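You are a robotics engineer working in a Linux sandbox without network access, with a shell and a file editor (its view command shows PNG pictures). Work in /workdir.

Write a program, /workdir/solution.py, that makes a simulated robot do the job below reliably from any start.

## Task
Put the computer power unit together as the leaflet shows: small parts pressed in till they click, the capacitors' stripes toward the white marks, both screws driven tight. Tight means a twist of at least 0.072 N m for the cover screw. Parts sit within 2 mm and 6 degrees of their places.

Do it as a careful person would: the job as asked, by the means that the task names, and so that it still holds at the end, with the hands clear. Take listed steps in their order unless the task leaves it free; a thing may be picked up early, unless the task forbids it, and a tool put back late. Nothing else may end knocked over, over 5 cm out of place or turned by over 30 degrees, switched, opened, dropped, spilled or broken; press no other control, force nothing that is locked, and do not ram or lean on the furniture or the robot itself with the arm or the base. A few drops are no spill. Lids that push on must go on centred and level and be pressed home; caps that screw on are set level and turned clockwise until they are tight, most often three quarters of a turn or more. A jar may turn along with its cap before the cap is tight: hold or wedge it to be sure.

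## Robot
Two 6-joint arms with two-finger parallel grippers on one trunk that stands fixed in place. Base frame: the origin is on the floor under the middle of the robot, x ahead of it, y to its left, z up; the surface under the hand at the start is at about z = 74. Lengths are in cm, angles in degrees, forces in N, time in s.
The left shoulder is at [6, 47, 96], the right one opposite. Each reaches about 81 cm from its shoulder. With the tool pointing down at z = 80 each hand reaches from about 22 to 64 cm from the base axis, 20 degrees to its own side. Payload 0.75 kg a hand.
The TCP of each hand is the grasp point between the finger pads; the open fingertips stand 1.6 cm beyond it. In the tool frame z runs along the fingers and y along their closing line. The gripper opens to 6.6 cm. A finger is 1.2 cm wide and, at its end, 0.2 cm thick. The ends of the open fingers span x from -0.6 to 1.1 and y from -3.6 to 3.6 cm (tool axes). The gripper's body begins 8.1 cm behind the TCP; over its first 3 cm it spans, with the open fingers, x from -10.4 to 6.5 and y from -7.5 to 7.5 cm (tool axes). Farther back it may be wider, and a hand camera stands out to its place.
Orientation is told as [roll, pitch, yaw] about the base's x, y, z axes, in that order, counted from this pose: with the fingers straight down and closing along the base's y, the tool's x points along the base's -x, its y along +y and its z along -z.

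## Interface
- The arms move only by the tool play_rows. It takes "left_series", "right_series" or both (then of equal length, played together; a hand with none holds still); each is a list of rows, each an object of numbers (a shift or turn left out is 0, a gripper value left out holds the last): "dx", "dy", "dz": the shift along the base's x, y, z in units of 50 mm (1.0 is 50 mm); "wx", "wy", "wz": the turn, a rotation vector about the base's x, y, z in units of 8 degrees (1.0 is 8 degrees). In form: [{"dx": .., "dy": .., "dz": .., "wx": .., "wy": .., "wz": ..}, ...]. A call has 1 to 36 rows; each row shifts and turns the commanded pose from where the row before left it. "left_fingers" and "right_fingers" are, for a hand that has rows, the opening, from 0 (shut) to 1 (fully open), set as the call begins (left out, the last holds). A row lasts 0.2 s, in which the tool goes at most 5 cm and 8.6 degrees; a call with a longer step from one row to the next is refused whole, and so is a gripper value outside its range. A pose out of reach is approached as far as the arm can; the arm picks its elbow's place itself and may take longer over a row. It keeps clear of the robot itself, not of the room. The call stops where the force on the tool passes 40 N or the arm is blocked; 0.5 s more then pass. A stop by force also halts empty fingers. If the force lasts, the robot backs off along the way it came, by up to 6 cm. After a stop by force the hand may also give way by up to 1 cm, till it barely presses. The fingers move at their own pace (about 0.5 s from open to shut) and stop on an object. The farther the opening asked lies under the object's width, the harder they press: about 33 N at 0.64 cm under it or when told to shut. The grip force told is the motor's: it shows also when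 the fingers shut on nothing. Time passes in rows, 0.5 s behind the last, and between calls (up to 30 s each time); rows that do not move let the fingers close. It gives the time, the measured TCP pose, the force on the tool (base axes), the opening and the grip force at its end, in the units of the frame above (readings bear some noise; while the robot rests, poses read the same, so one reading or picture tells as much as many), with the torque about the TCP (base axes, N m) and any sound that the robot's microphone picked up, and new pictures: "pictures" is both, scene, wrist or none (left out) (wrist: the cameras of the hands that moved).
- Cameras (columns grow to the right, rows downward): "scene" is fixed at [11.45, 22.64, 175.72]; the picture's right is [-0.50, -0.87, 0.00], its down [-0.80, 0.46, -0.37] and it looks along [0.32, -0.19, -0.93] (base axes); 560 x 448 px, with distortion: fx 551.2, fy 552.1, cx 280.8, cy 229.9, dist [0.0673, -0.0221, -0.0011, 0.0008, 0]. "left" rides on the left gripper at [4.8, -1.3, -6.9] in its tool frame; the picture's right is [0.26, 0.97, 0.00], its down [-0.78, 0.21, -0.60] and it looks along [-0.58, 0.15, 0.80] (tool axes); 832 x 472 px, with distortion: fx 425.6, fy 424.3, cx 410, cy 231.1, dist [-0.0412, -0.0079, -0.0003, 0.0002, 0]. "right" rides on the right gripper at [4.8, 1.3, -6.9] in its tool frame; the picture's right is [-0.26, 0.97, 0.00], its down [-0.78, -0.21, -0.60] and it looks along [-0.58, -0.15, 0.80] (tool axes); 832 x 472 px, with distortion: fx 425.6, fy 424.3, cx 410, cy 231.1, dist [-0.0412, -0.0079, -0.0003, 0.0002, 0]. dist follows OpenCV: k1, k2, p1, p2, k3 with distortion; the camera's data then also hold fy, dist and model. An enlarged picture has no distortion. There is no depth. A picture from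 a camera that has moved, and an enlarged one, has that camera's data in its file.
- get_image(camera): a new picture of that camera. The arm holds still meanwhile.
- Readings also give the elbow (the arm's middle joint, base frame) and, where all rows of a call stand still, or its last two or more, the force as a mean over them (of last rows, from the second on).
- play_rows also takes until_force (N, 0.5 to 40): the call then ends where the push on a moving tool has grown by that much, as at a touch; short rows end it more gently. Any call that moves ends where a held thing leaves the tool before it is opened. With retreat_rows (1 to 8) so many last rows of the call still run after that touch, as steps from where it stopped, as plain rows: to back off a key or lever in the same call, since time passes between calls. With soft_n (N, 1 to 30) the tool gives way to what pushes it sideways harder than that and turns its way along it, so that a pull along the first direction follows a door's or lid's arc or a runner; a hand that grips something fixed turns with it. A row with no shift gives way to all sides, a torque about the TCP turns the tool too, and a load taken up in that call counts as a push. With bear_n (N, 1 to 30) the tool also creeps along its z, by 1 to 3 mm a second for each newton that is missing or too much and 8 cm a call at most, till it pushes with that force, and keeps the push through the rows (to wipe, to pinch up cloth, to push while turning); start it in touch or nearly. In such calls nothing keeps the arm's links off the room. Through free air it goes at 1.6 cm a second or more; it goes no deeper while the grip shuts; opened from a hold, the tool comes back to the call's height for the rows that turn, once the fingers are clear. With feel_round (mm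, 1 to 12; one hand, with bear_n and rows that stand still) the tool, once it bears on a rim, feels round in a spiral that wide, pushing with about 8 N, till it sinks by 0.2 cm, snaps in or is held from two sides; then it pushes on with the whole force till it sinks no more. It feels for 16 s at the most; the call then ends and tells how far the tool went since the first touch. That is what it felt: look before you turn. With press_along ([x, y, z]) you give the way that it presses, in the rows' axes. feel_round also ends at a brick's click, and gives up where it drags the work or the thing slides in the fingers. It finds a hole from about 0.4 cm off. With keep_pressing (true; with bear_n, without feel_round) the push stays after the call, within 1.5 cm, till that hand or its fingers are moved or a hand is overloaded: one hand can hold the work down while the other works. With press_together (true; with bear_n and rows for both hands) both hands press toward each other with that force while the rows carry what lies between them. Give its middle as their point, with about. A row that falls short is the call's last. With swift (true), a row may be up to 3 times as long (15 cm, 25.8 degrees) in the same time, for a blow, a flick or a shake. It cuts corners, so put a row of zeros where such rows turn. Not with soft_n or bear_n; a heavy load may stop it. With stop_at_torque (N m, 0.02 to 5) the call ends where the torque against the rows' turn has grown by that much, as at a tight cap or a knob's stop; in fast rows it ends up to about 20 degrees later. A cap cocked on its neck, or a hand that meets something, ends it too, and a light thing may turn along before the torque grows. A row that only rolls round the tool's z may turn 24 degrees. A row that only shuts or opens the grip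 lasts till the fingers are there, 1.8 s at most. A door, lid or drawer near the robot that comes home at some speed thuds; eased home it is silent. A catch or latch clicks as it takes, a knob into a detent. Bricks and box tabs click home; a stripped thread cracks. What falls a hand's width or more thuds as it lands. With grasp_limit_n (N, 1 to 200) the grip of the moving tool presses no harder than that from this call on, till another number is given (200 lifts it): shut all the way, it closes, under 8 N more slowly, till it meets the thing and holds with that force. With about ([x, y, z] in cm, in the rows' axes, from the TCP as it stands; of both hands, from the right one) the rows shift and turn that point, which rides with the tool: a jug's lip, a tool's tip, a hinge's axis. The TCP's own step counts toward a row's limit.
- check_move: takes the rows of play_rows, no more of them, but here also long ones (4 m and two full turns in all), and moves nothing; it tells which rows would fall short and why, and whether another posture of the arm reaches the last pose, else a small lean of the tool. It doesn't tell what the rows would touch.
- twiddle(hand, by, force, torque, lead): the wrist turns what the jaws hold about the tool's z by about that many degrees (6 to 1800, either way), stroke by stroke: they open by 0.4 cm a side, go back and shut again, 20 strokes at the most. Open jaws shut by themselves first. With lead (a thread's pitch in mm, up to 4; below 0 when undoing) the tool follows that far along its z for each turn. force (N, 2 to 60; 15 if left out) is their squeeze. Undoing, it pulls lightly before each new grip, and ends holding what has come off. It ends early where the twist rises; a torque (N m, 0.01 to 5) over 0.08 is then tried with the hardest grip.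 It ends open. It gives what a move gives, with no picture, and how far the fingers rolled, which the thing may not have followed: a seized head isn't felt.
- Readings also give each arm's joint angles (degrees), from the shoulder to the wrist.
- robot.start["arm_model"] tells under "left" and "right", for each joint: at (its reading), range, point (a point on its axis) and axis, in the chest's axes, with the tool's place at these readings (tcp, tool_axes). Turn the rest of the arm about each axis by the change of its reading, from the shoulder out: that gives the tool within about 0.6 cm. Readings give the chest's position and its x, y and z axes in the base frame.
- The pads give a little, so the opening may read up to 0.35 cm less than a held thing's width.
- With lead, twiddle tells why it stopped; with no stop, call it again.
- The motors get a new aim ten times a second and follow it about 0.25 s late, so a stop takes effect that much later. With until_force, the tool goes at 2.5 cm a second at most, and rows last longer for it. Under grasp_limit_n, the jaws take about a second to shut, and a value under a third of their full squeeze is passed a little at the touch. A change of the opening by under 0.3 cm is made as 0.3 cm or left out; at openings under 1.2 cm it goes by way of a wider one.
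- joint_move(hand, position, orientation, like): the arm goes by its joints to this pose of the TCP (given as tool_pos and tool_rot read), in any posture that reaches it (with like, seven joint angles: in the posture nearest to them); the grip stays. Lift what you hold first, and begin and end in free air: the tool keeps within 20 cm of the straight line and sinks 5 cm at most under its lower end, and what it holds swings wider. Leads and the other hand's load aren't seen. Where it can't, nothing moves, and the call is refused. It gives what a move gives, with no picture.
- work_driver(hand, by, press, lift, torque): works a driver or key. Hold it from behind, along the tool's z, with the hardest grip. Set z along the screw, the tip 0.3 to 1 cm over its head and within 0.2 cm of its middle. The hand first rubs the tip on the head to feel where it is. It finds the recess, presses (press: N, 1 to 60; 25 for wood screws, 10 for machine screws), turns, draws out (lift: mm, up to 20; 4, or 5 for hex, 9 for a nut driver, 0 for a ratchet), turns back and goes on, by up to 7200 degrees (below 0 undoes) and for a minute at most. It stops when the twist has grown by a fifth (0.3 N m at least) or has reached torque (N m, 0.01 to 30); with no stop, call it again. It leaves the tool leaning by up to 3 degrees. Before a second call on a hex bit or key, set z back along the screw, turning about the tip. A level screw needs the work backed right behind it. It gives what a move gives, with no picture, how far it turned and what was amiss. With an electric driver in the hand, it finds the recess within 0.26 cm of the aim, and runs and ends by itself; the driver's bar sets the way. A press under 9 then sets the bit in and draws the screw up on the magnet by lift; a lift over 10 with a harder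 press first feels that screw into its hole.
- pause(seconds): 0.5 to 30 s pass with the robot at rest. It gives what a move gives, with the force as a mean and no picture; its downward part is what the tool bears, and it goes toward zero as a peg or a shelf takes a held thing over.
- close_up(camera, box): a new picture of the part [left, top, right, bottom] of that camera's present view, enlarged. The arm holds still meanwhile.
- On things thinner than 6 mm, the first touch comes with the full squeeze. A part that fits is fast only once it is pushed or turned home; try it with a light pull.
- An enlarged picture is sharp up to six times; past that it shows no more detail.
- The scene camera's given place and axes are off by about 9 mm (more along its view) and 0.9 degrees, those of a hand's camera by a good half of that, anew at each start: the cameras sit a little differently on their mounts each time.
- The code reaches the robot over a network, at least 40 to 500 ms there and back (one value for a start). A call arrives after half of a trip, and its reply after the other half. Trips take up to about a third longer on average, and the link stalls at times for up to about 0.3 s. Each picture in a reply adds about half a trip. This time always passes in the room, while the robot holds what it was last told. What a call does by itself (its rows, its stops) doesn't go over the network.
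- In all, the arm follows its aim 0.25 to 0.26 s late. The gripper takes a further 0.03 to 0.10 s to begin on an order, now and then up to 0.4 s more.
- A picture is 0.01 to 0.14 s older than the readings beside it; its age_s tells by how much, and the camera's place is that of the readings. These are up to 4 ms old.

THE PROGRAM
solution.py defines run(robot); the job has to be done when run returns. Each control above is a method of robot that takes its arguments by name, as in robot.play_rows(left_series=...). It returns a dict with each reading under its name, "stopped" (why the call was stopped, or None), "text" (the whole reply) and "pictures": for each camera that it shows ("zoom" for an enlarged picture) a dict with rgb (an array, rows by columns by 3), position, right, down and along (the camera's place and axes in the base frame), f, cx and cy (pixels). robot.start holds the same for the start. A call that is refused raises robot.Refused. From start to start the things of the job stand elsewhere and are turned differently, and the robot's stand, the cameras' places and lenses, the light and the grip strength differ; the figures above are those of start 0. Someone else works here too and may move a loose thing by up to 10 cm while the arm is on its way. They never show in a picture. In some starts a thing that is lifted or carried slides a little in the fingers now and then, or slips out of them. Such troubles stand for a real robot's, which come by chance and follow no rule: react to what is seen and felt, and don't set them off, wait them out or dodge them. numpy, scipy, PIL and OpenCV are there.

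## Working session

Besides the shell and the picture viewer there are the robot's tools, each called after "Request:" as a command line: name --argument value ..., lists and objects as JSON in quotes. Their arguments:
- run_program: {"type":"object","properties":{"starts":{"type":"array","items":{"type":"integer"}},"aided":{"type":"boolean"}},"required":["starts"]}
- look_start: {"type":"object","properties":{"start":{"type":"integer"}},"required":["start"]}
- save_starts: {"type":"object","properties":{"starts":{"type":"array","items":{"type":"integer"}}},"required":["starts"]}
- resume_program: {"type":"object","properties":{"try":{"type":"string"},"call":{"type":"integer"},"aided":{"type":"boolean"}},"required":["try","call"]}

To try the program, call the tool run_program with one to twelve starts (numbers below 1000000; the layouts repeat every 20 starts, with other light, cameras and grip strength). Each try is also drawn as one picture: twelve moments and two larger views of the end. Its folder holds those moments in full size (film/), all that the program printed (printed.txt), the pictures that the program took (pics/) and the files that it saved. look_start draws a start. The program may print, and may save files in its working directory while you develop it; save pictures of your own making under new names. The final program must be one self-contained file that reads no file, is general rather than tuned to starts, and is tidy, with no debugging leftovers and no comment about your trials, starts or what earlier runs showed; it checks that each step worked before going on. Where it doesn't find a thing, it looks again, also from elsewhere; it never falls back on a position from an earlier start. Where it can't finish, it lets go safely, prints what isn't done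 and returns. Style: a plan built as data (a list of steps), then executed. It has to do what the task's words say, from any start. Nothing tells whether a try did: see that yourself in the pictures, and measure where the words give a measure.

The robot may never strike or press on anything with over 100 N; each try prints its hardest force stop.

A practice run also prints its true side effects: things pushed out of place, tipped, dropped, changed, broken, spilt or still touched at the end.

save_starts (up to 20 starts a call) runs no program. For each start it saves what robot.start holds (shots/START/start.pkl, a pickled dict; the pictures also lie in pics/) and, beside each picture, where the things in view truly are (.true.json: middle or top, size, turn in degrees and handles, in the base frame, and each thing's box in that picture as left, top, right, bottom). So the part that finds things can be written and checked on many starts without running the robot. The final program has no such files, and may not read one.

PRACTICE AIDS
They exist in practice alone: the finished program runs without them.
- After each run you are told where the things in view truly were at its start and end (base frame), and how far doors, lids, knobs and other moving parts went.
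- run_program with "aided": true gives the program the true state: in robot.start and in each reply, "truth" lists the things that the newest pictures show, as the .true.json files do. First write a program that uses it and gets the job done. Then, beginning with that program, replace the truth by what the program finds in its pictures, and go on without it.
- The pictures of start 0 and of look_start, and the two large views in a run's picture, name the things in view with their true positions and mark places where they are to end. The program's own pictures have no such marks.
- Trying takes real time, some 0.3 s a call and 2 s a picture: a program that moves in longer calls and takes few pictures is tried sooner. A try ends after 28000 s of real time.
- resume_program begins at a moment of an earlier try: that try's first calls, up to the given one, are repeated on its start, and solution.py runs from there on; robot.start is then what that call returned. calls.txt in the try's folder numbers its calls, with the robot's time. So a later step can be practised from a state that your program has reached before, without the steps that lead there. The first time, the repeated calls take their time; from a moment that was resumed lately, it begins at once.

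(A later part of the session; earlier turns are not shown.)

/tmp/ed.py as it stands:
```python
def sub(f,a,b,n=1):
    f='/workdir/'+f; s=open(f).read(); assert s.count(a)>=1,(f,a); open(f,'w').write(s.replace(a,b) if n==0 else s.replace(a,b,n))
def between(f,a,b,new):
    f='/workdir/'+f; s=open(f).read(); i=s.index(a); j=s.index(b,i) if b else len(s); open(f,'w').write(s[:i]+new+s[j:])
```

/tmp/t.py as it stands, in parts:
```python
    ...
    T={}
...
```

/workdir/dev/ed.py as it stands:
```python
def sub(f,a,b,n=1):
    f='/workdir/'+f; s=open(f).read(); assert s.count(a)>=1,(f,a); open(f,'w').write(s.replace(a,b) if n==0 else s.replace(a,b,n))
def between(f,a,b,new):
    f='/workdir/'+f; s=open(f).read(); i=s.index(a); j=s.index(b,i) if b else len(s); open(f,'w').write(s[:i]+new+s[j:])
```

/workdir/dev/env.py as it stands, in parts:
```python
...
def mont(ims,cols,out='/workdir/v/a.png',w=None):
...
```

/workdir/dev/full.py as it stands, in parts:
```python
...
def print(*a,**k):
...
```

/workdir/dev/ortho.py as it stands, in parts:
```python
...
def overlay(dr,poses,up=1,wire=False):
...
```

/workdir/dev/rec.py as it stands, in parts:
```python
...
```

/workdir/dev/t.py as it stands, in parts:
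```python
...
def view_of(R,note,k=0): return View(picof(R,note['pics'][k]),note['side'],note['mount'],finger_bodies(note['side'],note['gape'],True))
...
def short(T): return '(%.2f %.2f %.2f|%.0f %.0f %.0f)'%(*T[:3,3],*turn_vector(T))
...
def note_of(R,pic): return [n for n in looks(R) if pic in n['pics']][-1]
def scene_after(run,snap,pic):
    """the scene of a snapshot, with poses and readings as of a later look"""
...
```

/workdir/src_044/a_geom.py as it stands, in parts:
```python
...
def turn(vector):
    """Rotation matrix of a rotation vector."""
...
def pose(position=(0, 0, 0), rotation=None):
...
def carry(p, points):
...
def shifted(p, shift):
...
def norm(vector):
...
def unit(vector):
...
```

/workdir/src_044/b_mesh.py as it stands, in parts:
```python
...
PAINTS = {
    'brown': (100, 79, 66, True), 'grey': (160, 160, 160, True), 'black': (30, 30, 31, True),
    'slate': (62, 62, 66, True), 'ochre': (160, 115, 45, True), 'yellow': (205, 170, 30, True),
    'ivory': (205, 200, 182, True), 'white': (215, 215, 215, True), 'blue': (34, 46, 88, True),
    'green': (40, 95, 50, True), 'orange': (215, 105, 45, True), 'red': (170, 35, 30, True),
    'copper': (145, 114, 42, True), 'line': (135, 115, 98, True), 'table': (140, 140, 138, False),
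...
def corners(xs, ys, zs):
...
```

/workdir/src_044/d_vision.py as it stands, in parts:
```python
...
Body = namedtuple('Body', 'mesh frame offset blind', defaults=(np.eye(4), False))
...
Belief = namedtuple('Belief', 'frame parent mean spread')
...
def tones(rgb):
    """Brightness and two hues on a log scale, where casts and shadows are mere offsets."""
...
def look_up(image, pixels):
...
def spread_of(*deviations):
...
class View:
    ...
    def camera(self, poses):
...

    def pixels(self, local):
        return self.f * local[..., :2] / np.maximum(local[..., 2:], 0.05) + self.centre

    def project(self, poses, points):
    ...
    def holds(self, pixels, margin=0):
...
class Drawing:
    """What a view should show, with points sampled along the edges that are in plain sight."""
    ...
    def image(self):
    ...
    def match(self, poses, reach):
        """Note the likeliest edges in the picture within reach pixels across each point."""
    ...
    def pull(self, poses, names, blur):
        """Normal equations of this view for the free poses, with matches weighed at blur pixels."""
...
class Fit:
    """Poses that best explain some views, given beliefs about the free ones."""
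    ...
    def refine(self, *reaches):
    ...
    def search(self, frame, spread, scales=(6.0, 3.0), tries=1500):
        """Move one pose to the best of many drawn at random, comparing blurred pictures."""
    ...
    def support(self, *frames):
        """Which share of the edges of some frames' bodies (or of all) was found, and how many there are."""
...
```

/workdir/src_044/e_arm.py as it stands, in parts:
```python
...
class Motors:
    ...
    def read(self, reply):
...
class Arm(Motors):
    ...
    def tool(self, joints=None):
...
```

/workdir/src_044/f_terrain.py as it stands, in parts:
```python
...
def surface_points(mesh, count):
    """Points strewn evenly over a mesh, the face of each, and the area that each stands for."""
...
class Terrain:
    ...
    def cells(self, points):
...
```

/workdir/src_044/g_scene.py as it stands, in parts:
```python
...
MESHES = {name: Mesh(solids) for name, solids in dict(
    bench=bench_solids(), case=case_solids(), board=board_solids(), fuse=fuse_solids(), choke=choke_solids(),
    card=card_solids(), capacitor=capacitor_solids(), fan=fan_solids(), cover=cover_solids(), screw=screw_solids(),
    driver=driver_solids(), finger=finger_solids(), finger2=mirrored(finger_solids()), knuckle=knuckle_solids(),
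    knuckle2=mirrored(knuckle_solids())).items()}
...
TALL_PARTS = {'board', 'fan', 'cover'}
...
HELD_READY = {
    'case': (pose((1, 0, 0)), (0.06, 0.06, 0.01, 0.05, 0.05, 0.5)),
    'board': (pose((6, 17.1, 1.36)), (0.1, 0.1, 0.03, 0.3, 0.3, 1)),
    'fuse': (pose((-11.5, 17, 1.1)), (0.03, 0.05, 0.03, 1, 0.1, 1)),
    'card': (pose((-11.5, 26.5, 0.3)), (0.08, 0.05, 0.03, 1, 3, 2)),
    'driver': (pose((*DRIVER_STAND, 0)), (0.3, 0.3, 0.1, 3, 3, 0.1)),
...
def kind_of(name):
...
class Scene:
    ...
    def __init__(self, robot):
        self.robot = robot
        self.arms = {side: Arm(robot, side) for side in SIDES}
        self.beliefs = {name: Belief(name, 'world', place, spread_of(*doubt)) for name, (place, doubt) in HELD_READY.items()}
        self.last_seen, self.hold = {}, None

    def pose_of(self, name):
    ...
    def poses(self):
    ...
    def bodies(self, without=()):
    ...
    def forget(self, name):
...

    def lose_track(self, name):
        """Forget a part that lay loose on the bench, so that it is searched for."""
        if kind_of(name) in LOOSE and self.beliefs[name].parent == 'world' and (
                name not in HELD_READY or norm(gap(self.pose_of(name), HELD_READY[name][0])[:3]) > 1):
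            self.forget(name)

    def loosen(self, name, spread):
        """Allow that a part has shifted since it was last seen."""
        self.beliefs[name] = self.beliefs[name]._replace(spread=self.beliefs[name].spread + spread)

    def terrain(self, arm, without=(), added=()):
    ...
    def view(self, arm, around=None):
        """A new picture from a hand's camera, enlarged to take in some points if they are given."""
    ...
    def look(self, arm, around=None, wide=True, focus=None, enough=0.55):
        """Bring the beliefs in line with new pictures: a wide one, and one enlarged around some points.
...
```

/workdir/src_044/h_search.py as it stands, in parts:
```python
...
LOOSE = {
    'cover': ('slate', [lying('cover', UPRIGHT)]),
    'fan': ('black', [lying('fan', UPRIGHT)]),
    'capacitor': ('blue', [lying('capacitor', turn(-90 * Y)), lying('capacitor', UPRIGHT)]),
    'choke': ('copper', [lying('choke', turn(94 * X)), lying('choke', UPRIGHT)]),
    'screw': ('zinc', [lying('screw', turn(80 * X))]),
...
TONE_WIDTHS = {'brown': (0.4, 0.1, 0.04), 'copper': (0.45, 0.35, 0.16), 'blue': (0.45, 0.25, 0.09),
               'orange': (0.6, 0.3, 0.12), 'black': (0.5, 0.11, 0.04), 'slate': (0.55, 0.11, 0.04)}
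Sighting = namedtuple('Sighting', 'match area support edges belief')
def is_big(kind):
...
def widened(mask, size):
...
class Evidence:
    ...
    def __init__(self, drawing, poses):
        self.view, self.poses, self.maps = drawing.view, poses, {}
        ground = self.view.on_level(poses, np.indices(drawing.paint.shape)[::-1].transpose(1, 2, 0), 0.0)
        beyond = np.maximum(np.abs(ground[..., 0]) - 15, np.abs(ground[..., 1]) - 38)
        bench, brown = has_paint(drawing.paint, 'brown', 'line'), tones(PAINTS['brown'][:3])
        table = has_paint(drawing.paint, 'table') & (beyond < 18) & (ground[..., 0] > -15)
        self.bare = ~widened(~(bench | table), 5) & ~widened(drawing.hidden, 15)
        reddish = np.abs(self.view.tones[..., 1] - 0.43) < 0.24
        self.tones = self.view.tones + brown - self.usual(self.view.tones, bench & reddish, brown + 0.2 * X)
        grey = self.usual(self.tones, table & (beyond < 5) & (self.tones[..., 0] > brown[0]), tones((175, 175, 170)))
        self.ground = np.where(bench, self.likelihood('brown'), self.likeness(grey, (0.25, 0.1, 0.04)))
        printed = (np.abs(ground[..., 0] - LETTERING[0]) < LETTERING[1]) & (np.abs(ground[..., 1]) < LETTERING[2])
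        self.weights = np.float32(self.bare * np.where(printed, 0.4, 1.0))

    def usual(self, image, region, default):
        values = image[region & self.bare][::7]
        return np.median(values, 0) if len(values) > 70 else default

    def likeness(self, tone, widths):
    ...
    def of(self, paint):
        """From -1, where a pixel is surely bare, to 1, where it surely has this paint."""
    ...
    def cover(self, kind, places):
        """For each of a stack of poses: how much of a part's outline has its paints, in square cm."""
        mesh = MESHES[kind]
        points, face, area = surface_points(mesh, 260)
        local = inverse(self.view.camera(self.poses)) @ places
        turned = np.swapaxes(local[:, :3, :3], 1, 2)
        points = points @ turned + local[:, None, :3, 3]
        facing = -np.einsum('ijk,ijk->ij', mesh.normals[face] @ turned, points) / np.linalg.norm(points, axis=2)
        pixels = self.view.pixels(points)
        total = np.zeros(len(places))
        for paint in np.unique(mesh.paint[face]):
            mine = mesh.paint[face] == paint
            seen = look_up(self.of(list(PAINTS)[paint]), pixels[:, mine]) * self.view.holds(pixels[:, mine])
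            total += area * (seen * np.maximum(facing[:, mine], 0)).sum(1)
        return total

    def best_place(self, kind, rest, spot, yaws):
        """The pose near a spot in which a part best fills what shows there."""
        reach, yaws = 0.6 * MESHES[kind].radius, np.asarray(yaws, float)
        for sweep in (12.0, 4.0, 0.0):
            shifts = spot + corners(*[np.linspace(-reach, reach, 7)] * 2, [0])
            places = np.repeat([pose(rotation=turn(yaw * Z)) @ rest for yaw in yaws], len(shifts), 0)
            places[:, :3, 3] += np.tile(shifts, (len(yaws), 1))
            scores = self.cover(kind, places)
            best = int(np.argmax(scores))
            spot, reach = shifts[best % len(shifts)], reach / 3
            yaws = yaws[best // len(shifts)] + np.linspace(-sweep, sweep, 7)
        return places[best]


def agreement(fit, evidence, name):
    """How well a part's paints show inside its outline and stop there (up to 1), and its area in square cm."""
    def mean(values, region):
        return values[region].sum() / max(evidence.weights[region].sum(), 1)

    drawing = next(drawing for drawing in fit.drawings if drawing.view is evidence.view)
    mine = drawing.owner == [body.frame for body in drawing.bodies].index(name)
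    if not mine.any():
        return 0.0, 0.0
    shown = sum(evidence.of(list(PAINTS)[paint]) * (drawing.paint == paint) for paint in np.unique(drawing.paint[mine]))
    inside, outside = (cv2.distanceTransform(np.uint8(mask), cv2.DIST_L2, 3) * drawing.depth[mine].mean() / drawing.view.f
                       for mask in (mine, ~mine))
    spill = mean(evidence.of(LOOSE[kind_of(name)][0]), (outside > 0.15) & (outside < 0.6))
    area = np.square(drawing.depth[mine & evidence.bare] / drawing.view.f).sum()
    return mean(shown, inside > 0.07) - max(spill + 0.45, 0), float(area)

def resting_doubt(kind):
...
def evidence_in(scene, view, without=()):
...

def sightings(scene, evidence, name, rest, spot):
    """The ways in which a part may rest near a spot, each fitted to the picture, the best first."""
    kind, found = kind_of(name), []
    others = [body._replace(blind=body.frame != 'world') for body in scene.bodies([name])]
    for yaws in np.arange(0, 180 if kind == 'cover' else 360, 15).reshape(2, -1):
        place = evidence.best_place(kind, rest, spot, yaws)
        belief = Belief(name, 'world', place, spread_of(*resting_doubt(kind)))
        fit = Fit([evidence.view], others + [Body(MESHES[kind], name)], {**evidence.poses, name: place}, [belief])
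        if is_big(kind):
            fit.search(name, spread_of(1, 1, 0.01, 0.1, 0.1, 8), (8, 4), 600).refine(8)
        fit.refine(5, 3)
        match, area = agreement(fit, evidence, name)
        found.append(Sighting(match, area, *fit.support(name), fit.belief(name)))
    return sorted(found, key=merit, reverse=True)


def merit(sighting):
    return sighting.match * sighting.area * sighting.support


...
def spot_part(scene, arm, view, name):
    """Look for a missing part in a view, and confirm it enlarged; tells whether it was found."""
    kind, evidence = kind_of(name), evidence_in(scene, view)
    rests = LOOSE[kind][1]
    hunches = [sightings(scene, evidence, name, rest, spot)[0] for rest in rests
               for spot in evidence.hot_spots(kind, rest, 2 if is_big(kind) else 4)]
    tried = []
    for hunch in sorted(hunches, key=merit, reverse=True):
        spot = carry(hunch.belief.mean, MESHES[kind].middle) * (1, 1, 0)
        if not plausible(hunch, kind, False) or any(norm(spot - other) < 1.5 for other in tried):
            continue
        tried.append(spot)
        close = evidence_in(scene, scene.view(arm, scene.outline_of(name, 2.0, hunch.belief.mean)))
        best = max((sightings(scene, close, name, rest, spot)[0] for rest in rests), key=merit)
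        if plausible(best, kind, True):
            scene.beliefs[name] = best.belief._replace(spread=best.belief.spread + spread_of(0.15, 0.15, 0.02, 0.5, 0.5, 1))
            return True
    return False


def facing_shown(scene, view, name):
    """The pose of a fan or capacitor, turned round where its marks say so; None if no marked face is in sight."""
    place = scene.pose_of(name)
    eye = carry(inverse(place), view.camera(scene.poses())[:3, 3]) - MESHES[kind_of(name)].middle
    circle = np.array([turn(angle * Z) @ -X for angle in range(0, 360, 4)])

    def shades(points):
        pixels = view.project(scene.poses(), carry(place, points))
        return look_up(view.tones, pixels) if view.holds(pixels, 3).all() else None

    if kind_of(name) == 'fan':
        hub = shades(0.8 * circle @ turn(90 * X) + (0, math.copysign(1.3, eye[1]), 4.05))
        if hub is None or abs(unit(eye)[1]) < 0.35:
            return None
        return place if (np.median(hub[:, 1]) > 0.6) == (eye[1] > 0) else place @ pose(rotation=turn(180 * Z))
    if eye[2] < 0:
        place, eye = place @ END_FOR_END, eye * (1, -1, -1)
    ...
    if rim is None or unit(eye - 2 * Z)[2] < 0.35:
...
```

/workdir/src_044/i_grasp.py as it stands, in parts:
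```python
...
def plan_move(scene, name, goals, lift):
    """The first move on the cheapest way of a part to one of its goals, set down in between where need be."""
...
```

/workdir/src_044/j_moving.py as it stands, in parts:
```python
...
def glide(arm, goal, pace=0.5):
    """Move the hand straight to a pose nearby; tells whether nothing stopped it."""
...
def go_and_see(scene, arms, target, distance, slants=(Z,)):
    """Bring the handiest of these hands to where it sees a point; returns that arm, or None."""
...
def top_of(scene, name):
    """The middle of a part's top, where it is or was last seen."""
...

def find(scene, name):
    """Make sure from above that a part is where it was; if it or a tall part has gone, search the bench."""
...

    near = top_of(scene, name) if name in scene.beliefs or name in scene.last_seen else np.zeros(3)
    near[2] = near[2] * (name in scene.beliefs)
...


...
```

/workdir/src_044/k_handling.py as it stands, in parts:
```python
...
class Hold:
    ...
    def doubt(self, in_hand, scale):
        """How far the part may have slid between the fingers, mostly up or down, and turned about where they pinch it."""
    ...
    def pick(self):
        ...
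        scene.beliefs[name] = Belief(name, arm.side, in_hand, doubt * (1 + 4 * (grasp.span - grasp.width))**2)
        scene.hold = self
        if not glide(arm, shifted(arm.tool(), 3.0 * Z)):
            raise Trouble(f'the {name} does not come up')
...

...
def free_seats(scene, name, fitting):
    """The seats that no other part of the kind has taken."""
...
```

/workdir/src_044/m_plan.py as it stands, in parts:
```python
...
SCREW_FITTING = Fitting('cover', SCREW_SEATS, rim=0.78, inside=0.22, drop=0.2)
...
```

```bash
cd /workdir && cat > /tmp/e1.py <<'EOF'
exec(open('/workdir/dev/ed.py').read())
f='src/h_search.py'
sub(f,"""        self.view, self.poses, self.maps = drawing.view, poses, {}
""","""        self.drawing, self.view, self.poses, self.maps = drawing, drawing.view, poses, {}
""")
sub(f,"""    def usual(self, image, region, default):""","""    def among_things(self):
        \"\"\"Let the things that are known count as ground too.\"\"\"
        drawing, free = self.drawing, self.bare
        self.bare, drawn = ~widened(drawing.hidden, 15), tones(drawing.image())
        for paint in np.unique(drawing.paint):
            drawn[drawing.paint == paint] += self.usual(self.tones - drawn, drawing.paint == paint, 0.0)
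        self.ground = np.where(free, self.ground, cv2.dilate(self.likeness(drawn, (0.3, 0.1, 0.04)), np.ones((5, 5))))
        self.weights, self.maps = np.where(free, self.weights, np.float32(0.8 * self.bare)), {}
        return self

    def usual(self, image, region, default):""")
sub(f,"""        pixels = self.view.pixels(points)
        total = np.zeros(len(places))
""","""        pixels = self.view.pixels(points)
        facing *= self.view.holds(pixels) & (points[..., 2] < look_up(np.float32(self.drawing.depth), pixels) + 0.3)
        total = np.zeros(len(places))
""")
sub(f,"""            seen = look_up(self.of(list(PAINTS)[paint]), pixels[:, mine]) * self.view.holds(pixels[:, mine])
""","""            seen = look_up(self.of(list(PAINTS)[paint]), pixels[:, mine])
""")
sub(f,"""        return places[best]

""","""        return places[best]

    def best_landing(self, kind, places, terrain):
        \"\"\"The pose in which a part best fills what shows, of many that are strewn about these on the terrain.\"\"\"
        mesh, random = MESHES[kind], np.random.default_rng(0)
        points, spread = surface_points(mesh, 80)[0], np.array([2.5, 2.5, 0.5, 25, 25, 25])
        for shrink in ((1, 1, 1, 0.6, 0.6, 0.6), (0.2, 0.2, 0.5, 0.6, 0.6, 0.6), 0.12, 0.06):
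            before = np.repeat(places, 2400 // len(places), 0)
            steps, strewn = random.normal(size=(len(before), 6)) * spread * shrink, before.copy()
            strewn[:, :3, :3] = Rotation.from_rotvec(steps[:, 3:], degrees=True).as_matrix() @ before[:, :3, :3]
            strewn[:, :3, 3] += steps[:, :3] + (before - strewn)[:, :3, :3] @ mesh.middle
            outlines = points @ np.swapaxes(strewn[:, :3, :3], 1, 2) + strewn[:, None, :3, 3]
            room = (outlines[..., 2] - terrain.heights[terrain.cells(outlines)]).min(1)
            strewn[:, 2, 3] += np.clip(room, -0.5, 0) - room
            places = strewn[np.argsort(-self.cover(kind, strewn))[:30]]
        return places[0]

""")
between(f,"def sightings(scene","def merit(",'''def sighting_near(evidence, others, name, place, doubt, searching):
    """Fit a part to the picture, beginning at a pose that may be off by some doubt."""
    belief = Belief(name, 'world', place, spread_of(*doubt))
    fit = Fit([evidence.view], others + [Body(MESHES[kind_of(name)], name)], {**evidence.poses, name: place}, [belief])
    if searching:
        fit.search(name, belief.spread, (8, 4), 600).refine(8)
    fit.refine(5, 3)
    return Sighting(*agreement(fit, evidence, name), *fit.support(name), fit.belief(name))


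def sighting_on_bench(scene, evidence, name, rest, spot):
    """The best way in which a part may rest on the bench near a spot."""
    kind, others = kind_of(name), [body._replace(blind=body.frame != 'world') for body in scene.bodies([name])]
    places = [evidence.best_place(kind, rest, spot, yaws) for yaws in np.arange(0, 180 if kind == 'cover' else 360, 15).reshape(2, -1)]
    return max((sighting_near(evidence, others, name, place, resting_doubt(kind), is_big(kind)) for place in places), key=merit)


''')
sub(f,"""    hunches = [sightings(scene, evidence, name, rest, spot)[0] for rest in rests""","""    hunches = [sighting_on_bench(scene, evidence, name, rest, spot) for rest in rests""")
sub(f,"""        best = max((sightings(scene, close, name, rest, spot)[0] for rest in rests), key=merit)""","""        best = max((sighting_on_bench(scene, close, name, rest, spot) for rest in rests), key=merit)""")
sub(f,"def facing_shown(",'''def landings(scene, view, terrain, name):
    """The ways in which a part may have come to rest where it was lost, the likeliest first."""
    kind, evidence, others = kind_of(name), evidence_in(scene, view).among_things(), scene.bodies()
    spot = carry(scene.last_seen[name], MESHES[kind].middle) * (1, 1, 0)
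    found = [sighting_near(evidence, others, name, scene.taken_from[name], (0.6, 0.6, 0.3, 4, 4, 6), True)]
    for rest, yaws in itertools.product(LOOSE[kind][1] * (not is_big(kind)), np.arange(0, 360, 15).reshape(3, -1)):
        place = evidence.best_landing(kind, np.array([pose(spot, turn(yaw * Z)) @ rest for yaw in yaws]), terrain)
        found.append(sighting_near(evidence, others, name, place, (0.3, 0.3, 0.4, 12, 12, 12), True))
    return sorted(found, key=merit, reverse=True)


def facing_shown(''')
sub('src/g_scene.py',"self.last_seen, self.hold = {}, None","self.last_seen, self.taken_from, self.hold = {}, {}, None")
EOF
python3 /tmp/e1.py && cat dev/env.py && grep -n "FORGET\|Setback\|picked board" runs/044_start45/trace.txt | head; grep -n -A8 "FORGET board" runs/044_start45/trace.txt | head -20;  grep -n -A6 "FORGET board" runs/044_start53/trace.txt | head -10; grep -n -B3 -A12 "does not sit right" runs/044_start46/trace.txt | head -50
```

```text
import sys,glob,pickle,time
for _f in sorted(glob.glob('/workdir/src/*.py')): exec(compile(open(_f).read(),_f,'exec'))
exec(open('/workdir/dev/ortho.py').read())
sys.path.insert(0,'/workdir')
from lv import load,sheet
np.set_printoptions(precision=2,suppress=True,linewidth=200)
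def campose(p,W): return pose(p['position']-np.array(W),Rotation.from_matrix(np.c_[p['right'],p['down'],p['along']]).as_matrix())
def readpose(r,h): return pose(r[h+'_tool_pos'],Rotation.from_euler('xyz',r[h+'_tool_rot'],degrees=True).as_matrix()@DOWN)
def loadrec(run):
    d=sorted(glob.glob(f'/workdir/runs/{run}*'))[0]; R=pickle.load(open(d+'/rec.pkl','rb')); R['dir']=d
    R['files']=[f for f in sorted(glob.glob(d+'/pics/*.png'),key=lambda f:int(f.split('/')[-1].split('_')[0])) if not f.split('/')[-1].startswith('000')]
    npic=sum(len(r['pictures']) for n,k,r in R['log']); R['files']=R['files'][len(R['files'])-npic:]
    for c,p in R['start']['pictures'].items() if not R.get('base') else ():
        try: p['rgb']=cv2.imread(f'{d}/pics/000_{c}.png')[:,:,::-1]
        except Exception: pass
    return R
def picof(R,p):
    if isinstance(p,int): p=[q for n,k,r in R['log'] for q in r['pictures'].values()][p]
    return dict(p,rgb=np.ascontiguousarray(cv2.imread(R['files'][p['index']])[:,:,::-1]))
def refit(R,note,S=None):
    """Fit of a recorded look, at its recorded poses."""
    side=note['side']; views=[View(picof(R,i),side,note['mount'],finger_bodies(side,note['gape'],True)) for i in note['pics']]
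    bodies=[Body(MESHES['bench'],'world')]+[Body(MESHES[kind_of(n)],n) for n in note['parents']]
    B=[Belief(side,'world',note['poses'][side],spread_of(.1,.1,.1,.5,.5,.5))]+[Belief(n,p,inverse(note['poses'][p])@note['poses'][n],spread_of(.1,.1,.1,2,2,2)) for n,p in note['parents'].items()]
    return Fit(views,bodies,note['poses'],B)
def looks(R): return [n for n in R['notes'] if n['tag']=='look']
def mont(ims,cols,out='/workdir/v/a.png',w=None):
    w=w or 1200//cols; ims=[cv2.resize(i,(w,w*i.shape[0]//i.shape[1]),interpolation=cv2.INTER_AREA) for i in ims]; h=max(i.shape[0] for i in ims)
    ims=[np.pad(i,((0,h-i.shape[0]),(0,0),(0,0))) for i in ims]; ims+=[ims[0]*0]*(-len(ims)%cols)
    cv2.imwrite(out,np.vstack([np.hstack(ims[i:i+cols]) for i in range(0,len(ims),cols)])[:,:,::-1])
def shown(R,note,k=-1,dots=True):
    f=refit(R,note).draw()
    for d in f.drawings: d.match(f.poses,4*d.view.zoom); d.pull(f.poses,f.names,0.8)
    return overlay(f.drawings[k],f.poses) if dots else f.views[k].rgb
38:Setback: the board does not come up.
39:  [81 t155] FORGET board
102:Setback: the board is not to be found.
165:Setback: the board is not to be found.
228:Setback: the board is not to be found.
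291:Setback: the board is not to be found.
39:  [81 t155] FORGET board
40-  [83 t159] travel left (6.60 17.99 17.61|125 -105 26) q [ 25  34  68  20  66 120] cpu 0.1
41-  [84 t159] look lw reg 0.65/555 pic 37
42-  [86 t162] travel left (2.43 20.17 16.12|103 -123 22) q [23 31 78 23 68 97] cpu 0.1
43-  [87 t162] look lw reg 0.63/606 pic 38
44-  [89 t166] travel left (9.70 21.00 16.00|110 -125 40) q [20 34 74 23 55 94] cpu 0.1
45-  [90 t166] look lw reg 0.65/470 pic 39
46-  [92 t170] travel left (-0.88 8.80 15.57|85 -139 36) q [36 32 78 25 55 89] cpu 0.1
47-  [93 t170] look lw reg 0.67/684 pic 40
41:  [88 t165] FORGET board
42-  [90 t168] travel left (7.15 14.73 19.59|124 -105 26) q [ 33  19  89  19  56 121] cpu 0.1
43-  [91 t168] look lw reg 0.65/818 pic 38
44-  [93 t172] travel left (3.13 20.40 17.95|124 -105 27) q [ 30   9 107  22  50 113] cpu 0.1
45-  [94 t172] look lw reg 0.65/607 pic 39
46-  [96 t176] travel left (-1.39 7.76 17.68|111 -124 39) q [ 50  14 102  11  37 122] cpu 0.1
47-  [97 t176] look lw reg 0.67/816 pic 40
462-  [985 t1832] pressed clicked 0
463-  [989 t1837] look lwz reg 0.71/776 screw 1 0.37/35 (4.77 -6.22 7.64|-1 0 45) pic 242
464-  [989 t1837] sits_right False (-4.74 6.19 6.98|0 1 -135)
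465:Setback: the screw 1 does not sit right.
466-  [991 t1842] travel left (3.84 -2.90 27.62|151 -55 48) q [  57   28   62  -11   56 -156] cpu 0.1
467-  [992 t1842] look lw reg 0.78/842 pic 243
468-  [993 t1842] look lz reg 0.77/317 screw 1 0.40/23 (4.77 -6.23 7.63|-1 0 45) pic 244
469-  [996 t1845] PLAN screw 1 right lean 0>1 w0.9 final True to (5.94 -6.58 7.87|0 0 45) cpu 0
470-  [1000 t1864] travel right (6.29 -6.34 13.96|69 166 -1) q [48 50 44 -3 89 89] cpu 0.1
471-  [1002 t1864] look rwz reg 0.84/981 screw 1 0.43/39 (4.68 -6.17 7.52|-1 0 45) pic 246
472-Setback: the screw 1 is not where it was.
473-  [1005 t1870] travel right (4.67 -7.24 27.09|-58 -148 -31) q [39 31 57 24 84 77] cpu 0.1
474-  [1006 t1870] look rw reg 0.78/629 pic 247
475-  [1007 t1870] look rz reg 0.83/575 screw 1 0.48/23 (4.71 -6.22 7.46|-1 0 45) pic 248
476-Setback: no hand can take the screw 1.
477-  [1009 t1874] travel right (4.75 -7.64 27.05|-58 -148 -31) q [39 31 58 23 84 77] cpu 0.1
```

```bash
cd /workdir && export OMP_NUM_THREADS=1 OPENBLAS_NUM_THREADS=1 && cat > dev/fall.py <<'EOF'
exec(open('/workdir/dev/t.py').read())
def trial(run,snap,pic,name,seen,taken,k=-1):
    R,S=scene_after(run,snap,pic); n=note_of(R,pic)
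    S.beliefs.pop(name,None); S.last_seen={name:seen}; S.taken_from={name:taken}
    v=view_of(R,n,k); t=time.time()
    L=landings(S,v,S.terrain(S.arms[n['side']]),name)
    print(run,pic,'%.1fs'%(time.time()-t))
    for s in L: print('  match %.2f area %.2f sup %.2f/%d'%s[:4],short(s.belief.mean),'up',s.belief.mean[:3,2],np.sqrt(np.diag(s.belief.spread)))
    P={**S.poses(),name:L[0].belief.mean}
    d=Drawing(v,S.bodies()+[Body(MESHES[kind_of(name)],name)],P); d.match(P,4*v.zoom); d.pull(P,[name],0.8)
    px=v.project(P,carry(P[name],MESHES[kind_of(name)].middle)[None])[0]; sc=min(150/(MESHES[kind_of(name)].radius*1.5*v.f/norm(v.camera(P)[:3,3]-P[name][:3,3])),3)
    M=np.float32([[sc,0,200-px[0]*sc],[0,sc,150-px[1]*sc]]); return cv2.warpAffine(overlay(d,P),M,(400,300),flags=cv2.INTER_AREA)
if __name__=='__main__':
    B=HELD_READY['board'][0]; sc=pose((5.8,-6.3,8))
    ims=[trial('044_start45','s1',37,'board',B,B),trial('044_start53','s1',38,'board',B,B)]
    for p in (242,244,246,248): ims.append(trial('044_start46','s10',p,'screw 1',sc,pose((-9,-13.5,0.1))))
    mont(ims,3)
EOF
rm -f v/a.png; python3 dev/fall.py
```

```text
044_start45 37 0.7s
  match -0.00 area 111.65 sup 0.71/623 (5.37 17.48 1.45|-0 -0 -1) up [-0.  0.  1.] [0.02 0.02 0.09 0.58 0.58 0.25]
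044_start53 38 0.6s
  match 0.01 area 105.62 sup 0.74/628 (5.61 17.41 1.44|-0 -0 -2) up [-0.  0.  1.] [0.02 0.03 0.1  0.54 0.58 0.26]
044_start46 242 2.3s
  match 0.00 area 0.00 sup 0.00/0 (-9.00 -13.50 0.10|0 0 0) up [0. 0. 1.] [0.6 0.6 0.3 4.  4.  6. ]
  match 0.00 area 0.00 sup 0.00/0 (4.35 0.25 8.22|67 29 29) up [ 0.61 -0.73  0.31] [ 0.3  0.3  0.4 12.  12.  12. ]
  match 0.00 area 0.00 sup 0.00/2 (4.03 -11.03 0.27|30 108 127) up [0.38 0.91 0.14] [ 0.3  0.3  0.4 12.  12.  12. ]
  match 0.00 area 0.00 sup 0.00/0 (2.64 -8.18 8.45|51 -88 -96) up [-0.85  0.52  0.07] [ 0.3  0.3  0.4 12.  12.  12. ]
044_start46 244 2.0s
  match 0.00 area 0.00 sup 0.00/0 (-9.00 -13.50 0.10|0 0 0) up [0. 0. 1.] [0.6 0.6 0.3 4.  4.  6. ]
  match 0.00 area 0.00 sup 0.00/0 (0.14 -5.74 8.26|50 53 44) up [ 0.9  -0.29  0.34] [ 0.3  0.3  0.4 12.  12.  12. ]
  match 0.00 area 0.00 sup 0.00/0 (0.66 -6.33 8.96|-78 -83 -102) up [ 0.39  0.92 -0.05] [ 0.3  0.3  0.4 12.  12.  12. ]
  match 0.00 area 0.00 sup 0.00/0 (2.76 -4.03 9.93|69 -76 -17) up [-0.84 -0.5  -0.21] [ 0.3  0.3  0.4 12.  12.  12. ]
044_start46 246 2.5s
  match 0.00 area 0.00 sup 0.00/0 (-9.00 -13.50 0.10|0 0 0) up [0. 0. 1.] [0.6 0.6 0.3 4.  4.  6. ]
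  match 0.00 area 0.00 sup 0.00/0 (0.11 -10.15 0.20|89 16 3) up [ 0.21 -0.98 -0.01] [ 0.3  0.3  0.4 12.  12.  12. ]
  match 0.00 area 0.00 sup 0.00/0 (8.84 -10.06 0.14|29 -90 -118) up [-0.57  0.77  0.27] [ 0.3  0.3  0.4 12.  12.  12. ]
  match 0.00 area 0.00 sup 0.00/0 (10.14 -5.06 0.20|58 -72 -116) up [-0.82  0.49  0.28] [ 0.3  0.3  0.4 12.  12.  12. ]
044_start46 248 2.1s
  match 0.00 area 0.00 sup 0.00/0 (-9.00 -13.50 0.10|0 0 0) up [0. 0. 1.] [0.6 0.6 0.3 4.  4.  6. ]
  match 0.00 area 0.00 sup 0.00/0 (6.86 -12.01 -0.07|69 8 47) up [ 0.5  -0.77  0.39] [ 0.3  0.3  0.4 12.  12.  12. ]
  match 0.00 area 0.00 sup 0.00/0 (5.89 -14.98 -0.18|-10 -105 -108) up [-0.26  0.96  0.09] [ 0.3  0.3  0.4 12.  12.  12. ]
  match 0.00 area 0.00 sup 0.00/0 (9.97 -11.58 -0.05|63 -52 -66) up [-0.95 -0.2   0.24] [ 0.3  0.3  0.4 12.  12.  12. ]
```

```bash
cd /workdir && export OMP_NUM_THREADS=1 OPENBLAS_NUM_THREADS=1 && cat > /tmp/f2.py <<'EOF'
exec(open('/workdir/dev/t.py').read())
ims=[]
for run,snap,pic,name,paint in [('044_start45','s1',37,'board','ochre'),('044_start46','s10',244,'screw 1','zinc'),('044_start46','s10',246,'screw 1','zinc')]:
    R,S=scene_after(run,snap,pic); n=note_of(R,pic); S.beliefs.pop(name,None); v=view_of(R,n,-1)
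    E=evidence_in(S,v).among_things()
    g=lambda m:np.uint8(np.clip(m*127+128,0,255))[...,None].repeat(3,2)
    ims+=[v.rgb,g(E.of(paint)),g(E.ground/3.5+0.5)]
mont(ims,3)
EOF
rm -f v/a.png; python3 /tmp/f2.py
```

```text
(no output)
```

View /workdir/v/a.png

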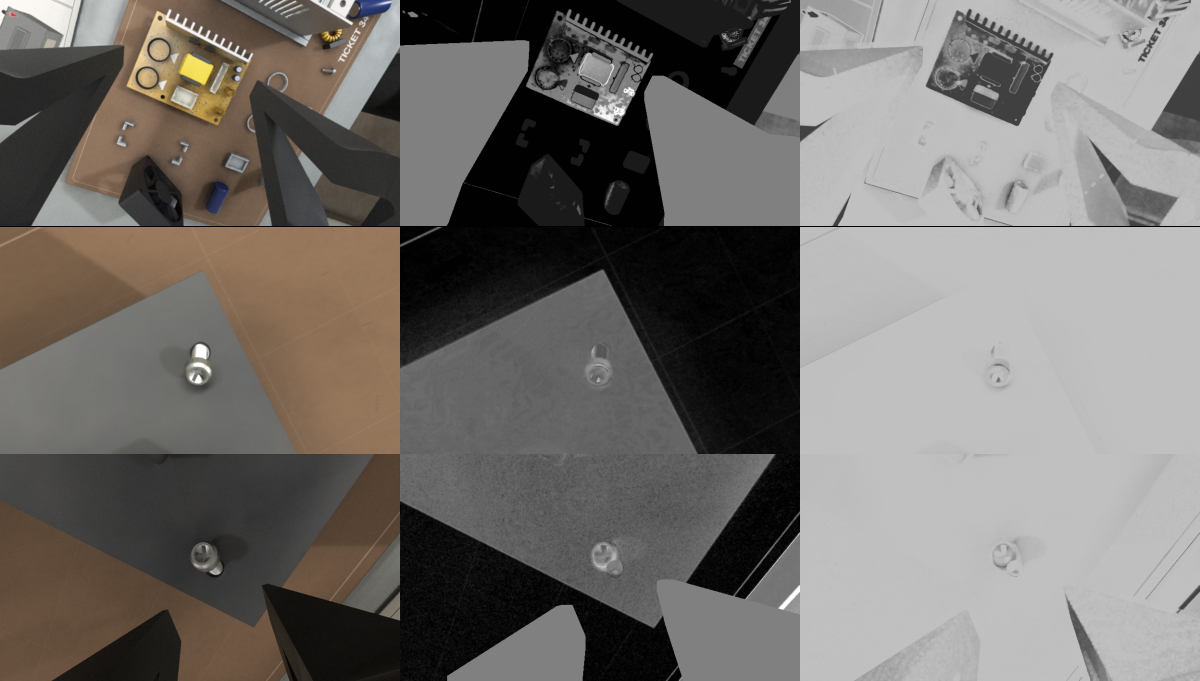

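```bash
cd /workdir && export OMP_NUM_THREADS=1 OPENBLAS_NUM_THREADS=1 && cat > /tmp/e2.py <<'EOF'
exec(open('/workdir/dev/ed.py').read())
f='src/h_search.py'
between(f,"    def among_things(self):","    def usual(",'''    def among_things(self):
        """Let the things that are known count as ground too, where they look as drawn but for a smooth shading."""
        drawing, free = self.drawing, self.bare
        self.bare, drawn = ~widened(drawing.hidden, 15), tones(drawing.image())
        for paint in np.unique(drawing.paint):
            drawn[drawing.paint == paint] += self.usual(self.tones - drawn, drawing.paint == paint, 0.0)
        per_cm = self.view.f / np.percentile(drawing.depth[self.bare], 20)
        shading = np.uint8(np.clip(128 + 100 * (self.tones - drawn), 0, 255))
        drawn += (cv2.medianBlur(shading, 1 + 2 * min(int(1.2 * per_cm), 100)) - np.float32(128)) / 100
        plain = self.likeness(drawn, (0.1, 0.06, 0.04))
        for operation, size in ((cv2.MORPH_OPEN, 0.12), (cv2.MORPH_CLOSE, 0.25)):
            plain = cv2.morphologyEx(plain, operation, cv2.getStructuringElement(cv2.MORPH_ELLIPSE, (1 + 2 * int(size / 2 * per_cm),) * 2))
        self.ground = np.where(free, self.ground, plain)
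        self.weights, self.maps = np.where(free, self.weights, np.float32(0.8 * self.bare)), {}
        return self

''')
sub(f,"""'orange': (0.6, 0.3, 0.12),""","""'orange': (0.6, 0.3, 0.12), 'ochre': (0.6, 0.35, 0.15),""")
sub(f,"""self.ground = np.where(free, self.ground, plain)""","""self.ground = np.where(free, self.ground, plain + 1.5 * (plain > -1))""")
EOF
python3 /tmp/e2.py; rm -f v/a.png; python3 /tmp/f2.py
```

```text
(no output)
```

View /workdir/v/a.png

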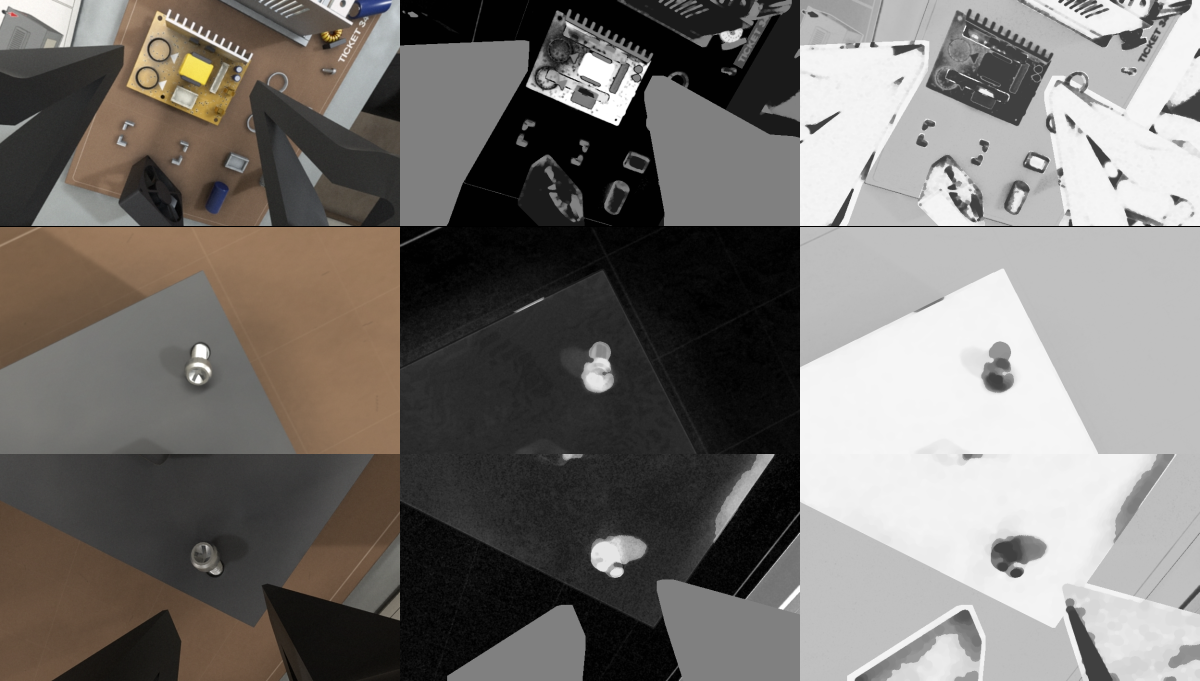

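```bash
cd /workdir && export OMP_NUM_THREADS=1 OPENBLAS_NUM_THREADS=1 && python3 - <<'EOF'
exec(open('/workdir/dev/ed.py').read())
f='src/h_search.py'
sub(f,"""        plain = self.likeness(drawn, (0.1, 0.06, 0.04))""","""        drawn[..., 0] = np.clip(self.tones[..., 0], drawn[..., 0] - 0.25, drawn[..., 0])
        plain = self.likeness(drawn, (0.1, 0.06, 0.04))""")
sub(f,"but for a smooth shading.","but for shading and shadows.")
EOF
rm -f v/a.png; python3 dev/fall.py
```

```text
044_start45 37 0.7s
  match 0.29 area 111.65 sup 0.71/623 (5.37 17.48 1.45|-0 -0 -1) up [-0.  0.  1.] [0.02 0.02 0.09 0.58 0.58 0.25]
044_start53 38 0.8s
  match 0.34 area 105.62 sup 0.74/628 (5.61 17.41 1.44|-0 -0 -2) up [-0.  0.  1.] [0.02 0.03 0.1  0.54 0.58 0.26]
044_start46 242 2.2s
  match 0.36 area 0.76 sup 0.76/23 (6.02 -6.58 8.11|44 -40 -159) up [-0.52  0.39  0.76] [0.1  0.07 0.3  7.27 7.18 8.9 ]
  match 0.00 area 0.00 sup 0.00/0 (-9.00 -13.50 0.10|0 0 0) up [0. 0. 1.] [0.6 0.6 0.3 4.  4.  6. ]
  match 0.00 area 0.00 sup 0.00/0 (2.61 -7.55 8.15|58 -7 -55) up [-0.5  -0.66  0.56] [ 0.3  0.3  0.4 12.  12.  12. ]
  match -0.01 area 0.80 sup 0.50/32 (5.15 -5.73 9.28|137 -1 35) up [ 0.42 -0.61 -0.68] [0.03 0.04 0.36 5.99 7.43 7.78]
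044_start46 244 2.1s
  match 0.44 area 0.82 sup 0.80/30 (6.01 -6.63 8.27|29 -45 -136) up [-0.51  0.41  0.76] [0.05 0.07 0.36 6.17 5.32 8.45]
  match 0.40 area 0.73 sup 0.69/22 (6.04 -6.50 9.36|54 -134 -41) up [-0.63  0.27 -0.73] [0.06 0.07 0.38 8.2  6.71 8.61]
  match 0.29 area 0.85 sup 0.51/37 (5.11 -5.81 9.48|149 -13 49) up [ 0.54 -0.41 -0.74] [0.04 0.06 0.38 6.88 5.71 8.75]
  match 0.00 area 0.00 sup 0.00/0 (-9.00 -13.50 0.10|0 0 0) up [0. 0. 1.] [0.6 0.6 0.3 4.  4.  6. ]
044_start46 246 2.4s
  match 0.88 area 0.80 sup 0.84/31 (6.05 -6.67 8.24|16 -50 -107) up [-0.54  0.45  0.71] [0.06 0.09 0.22 6.06 5.48 8.06]
  match 0.86 area 0.76 sup 0.85/24 (6.07 -6.62 8.20|31 -47 -131) up [-0.55  0.41  0.72] [0.14 0.1  0.27 6.92 8.5  8.69]
  match 0.93 area 0.63 sup 0.79/35 (5.06 -5.77 9.62|150 8 21) up [ 0.28 -0.45 -0.85] [0.04 0.1  0.29 3.66 5.42 9.62]
  match 0.00 area 0.00 sup 0.00/0 (-9.00 -13.50 0.10|0 0 0) up [0. 0. 1.] [0.6 0.6 0.3 4.  4.  6. ]
044_start46 248 2.5s
  match 0.22 area 0.76 sup 0.77/26 (5.63 -6.61 8.21|10 -40 -148) up [-0.23  0.45  0.86] [0.12 0.16 0.38 8.54 6.41 8.33]
  match 0.00 area 0.00 sup 0.00/0 (-9.00 -13.50 0.10|0 0 0) up [0. 0. 1.] [0.6 0.6 0.3 4.  4.  6. ]
  match 0.00 area 0.00 sup 0.00/0 (3.45 1.41 9.09|83 45 -12) up [ 0.35 -0.93 -0.07] [ 0.3  0.3  0.4 12.  12.  12. ]
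  match 0.00 area 0.00 sup 0.00/0 (4.91 1.14 8.19|25 -51 -107) up [-0.64  0.38  0.67] [ 0.3  0.3  0.4 12.  12.  12. ]
```

View /workdir/v/a.png

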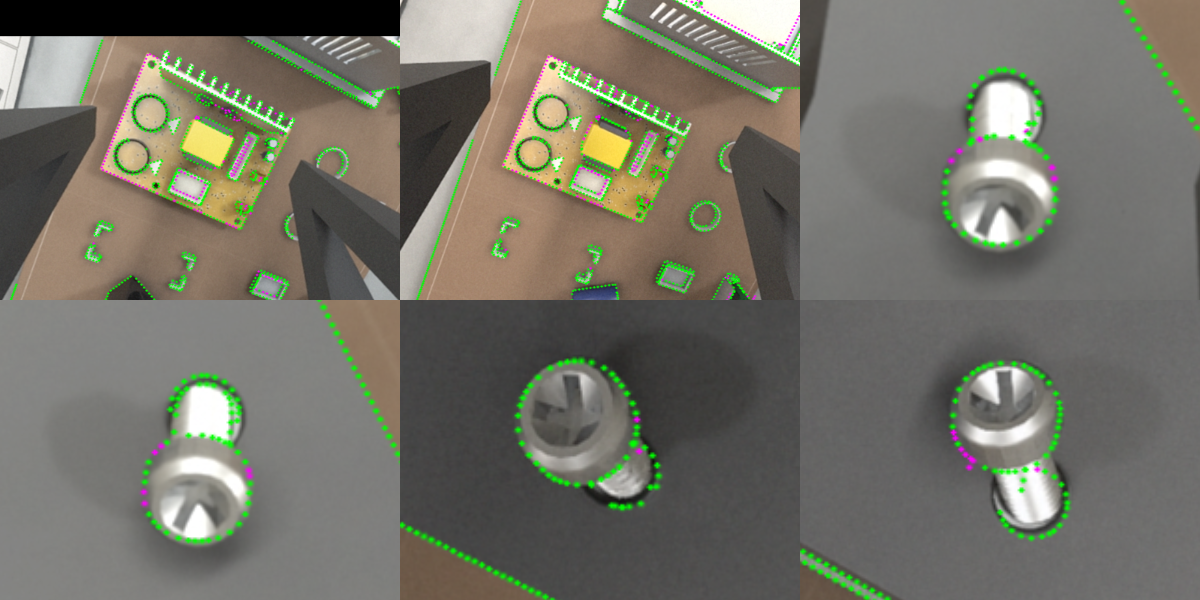

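```bash
cd /workdir && export OMP_NUM_THREADS=1 OPENBLAS_NUM_THREADS=1 && cat > /tmp/e3.py <<'EOF'
exec(open('/workdir/dev/ed.py').read())
f='src/h_search.py'
between(f,"def landings(scene","def facing_shown(",'''def spot_fallen(scene, views, terrain, name):
    """Look in views from different sides for a part that has fallen, maybe onto other things; tells whether it was found."""
    kind, others, found = kind_of(name), scene.bodies(), []
    spot = carry(scene.last_seen[name], MESHES[kind].middle) * (1, 1, 0)
    for view in views:
        evidence = evidence_in(scene, view).among_things()
        starts = [(place, (0.6, 0.6, 0.3, 4, 4, 6)) for place in (scene.taken_from[name], scene.last_seen[name])]
        for rest, yaws in itertools.product(LOOSE[kind][1] * (not is_big(kind)), np.arange(0, 360, 15).reshape(3, -1)):
            places = np.array([pose(spot, turn(yaw * Z)) @ rest for yaw in yaws])
            starts.append((evidence.best_landing(kind, places, terrain), (0.3, 0.3, 0.4, 12, 12, 12)))
        for place, doubt in starts:
            hunch = sighting_near(evidence, others, name, place, doubt, True)
            if hunch.match > 0.1 and hunch.support > 0.5:
                belief = hunch.belief._replace(spread=spread_of(*doubt))
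                fit = Fit(views, others + [Body(MESHES[kind], name)], {**evidence.poses, name: belief.mean}, [belief])
                share, count = fit.search(name, hunch.belief.spread, (6,), 600).refine(8, 5, 3).support(name)
                found.append((share * count / (count + 5), fit.belief(name)))
    share, belief = max(found, key=lambda entry: entry[0], default=(0, None))
    if share > 0.55:
        scene.beliefs[name] = belief._replace(spread=belief.spread + spread_of(0.08, 0.08, 0.08, 1, 1, 1))
    return share > 0.55


''')
sub('src/d_vision.py',"""    def pixels(self, local):""","""    def pinned(self, poses):
        \"\"\"Have the view stay where it was taken when the hands move on.\"\"\"
        self.bodies = [body._replace(frame='world', offset=poses[body.frame] @ body.offset) for body in self.bodies]
        self.frame, self.mount = 'world', self.camera(poses)
        return self

    def pixels(self, local):""")
sub('src/g_scene.py',"self.last_seen, self.taken_from, self.hold = {}, {}, None","self.taken_from = {name: place for name, (place, _) in HELD_READY.items()}\n        self.last_seen, self.hold = {}, None")
between('src/g_scene.py',"    def lose_track(","    def loosen(",'''    def lose_track(self, name):
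        """Forget a part that may have gone astray, so that it is searched for."""
        if not is_big(kind_of(name)) or self.beliefs[name].parent == 'world' and name != 'driver':
            self.forget(name)

''')
f='src/j_moving.py'
between(f,"def find(scene, name):","    near = top_of(",'''def look_where_lost(scene, name):
    """Look from two sides at the spot under which a part was last seen."""
    terrain, spot, views = scene.terrain(scene.arms['left']), top_of(scene, name), []
    spot[2] = min(terrain.heights[terrain.cells(spot)] + 1.0, spot[2])
    reach, side = max(4.5, 1.2 * MESHES[kind_of(name)].radius), Z
    for _ in range(2):
        arm = go_and_see(scene, scene.arms.values(), spot, 13 + 1.5 * reach, [side] if side is Z else [side + 0.7 * way for way in (X, -X, Y, -Y)])
        if arm:
            fit = scene.look(arm, spot + corners(*[(-reach, reach)] * 2, [0]))
            views.append(fit.views[-1].pinned(fit.poses))
            side = unit(views[-1].mount[:3, 3] - spot)
    spot_fallen(scene, views, terrain, name)


def find(scene, name):
    """Make sure from above that a part is where it was; if it or a tall part has gone, search the bench."""
    def lost():
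        return sorted({name, *TALL_PARTS} - set(scene.beliefs))

    for missing in lost():
        if missing in scene.taken_from:
            look_where_lost(scene, missing)
''')
f='src/k_handling.py'
sub(f,"""        scene.hold = self
        if not glide(arm, shifted(arm.tool(), 3.0 * Z)):""","""        scene.hold, scene.taken_from[name] = self, self.rest
        if not glide(arm, shifted(arm.tool(), 3.0 * Z)):""")
EOF
python3 /tmp/e3.py && cat > dev/fall.py <<'EOF'
exec(open('/workdir/dev/t.py').read())
def trial(run,snap,pics,name,seen,taken):
    R,S=scene_after(run,snap,pics[-1]); views=[]
    for p in pics:
        n=note_of(R,p); views.append(view_of(R,n,-1).pinned(n['poses']))
    S.beliefs.pop(name,None); S.last_seen={name:seen}; S.taken_from={name:taken}; t=time.time()
    ok=spot_fallen(S,views,S.terrain(S.arms[n['side']]),name)
    print(run,pics,ok,'%.1fs'%(time.time()-t),ok and (short(S.pose_of(name)),S.pose_of(name)[:3,2],np.sqrt(np.diag(S.beliefs[name].spread))))
    return S
if __name__=='__main__':
    B=HELD_READY['board'][0]; sc=pose((5.8,-6.3,8))
    trial('044_start45','s1',[37,38],'board',shifted(B,2*Z),B);trial('044_start53','s1',[38,39],'board',shifted(B,2*Z),B)
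    for p in ((242,246),(244,248),(246,248)): S=trial('044_start46','s10',p,'screw 1',sc,pose((-9,-13.5,0.1)))
    for a in S.arms.values(): a.may_reach=lambda j:True; a.set_opening=lambda *x:None
    goals=pose(0.2*Z)@S.pose_of('cover')@free_seats(S,'screw 1',SCREW_FITTING)
    m=plan_move(S,'screw 1',goals,2.5); print(m and (m.arm.side,m.final,m.grasp.width,[math.degrees(math.acos(min(1,-(p@m.grasp.tool)[2,2]))) for p in (S.pose_of('screw 1'),m.target)]))
EOF
python3 dev/fall.py
```

```text
044_start45 [37, 38] True 3.6s ('(5.37 17.49 1.57|0 0 -1)', array([ 0.01, -0.  ,  1.  ]), array([0.08, 0.08, 0.1 , 1.08, 1.1 , 1.02]))
044_start53 [38, 39] True 3.9s ('(5.61 17.39 1.48|-0 0 -2)', array([0., 0., 1.]), array([0.08, 0.08, 0.1 , 1.08, 1.08, 1.01]))
044_start46 (242, 246) True 8.3s ('(6.02 -6.59 8.24|28 -45 -132)', array([-0.52,  0.41,  0.75]), array([0.08, 0.08, 0.11, 5.76, 4.79, 8.18]))
044_start46 (244, 248) True 7.6s ('(6.02 -6.57 8.65|15 -47 -107)', array([-0.52,  0.42,  0.74]), array([0.09, 0.09, 0.16, 6.11, 5.2 , 8.17]))
044_start46 (246, 248) True 8.6s ('(6.02 -6.55 8.33|27 -45 -130)', array([-0.52,  0.41,  0.75]), array([0.09, 0.08, 0.1 , 5.93, 4.81, 8.3 ]))
('left', np.True_, np.float64(0.8761494000136401), [22.500000000000533, 18.586012886705536])
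```

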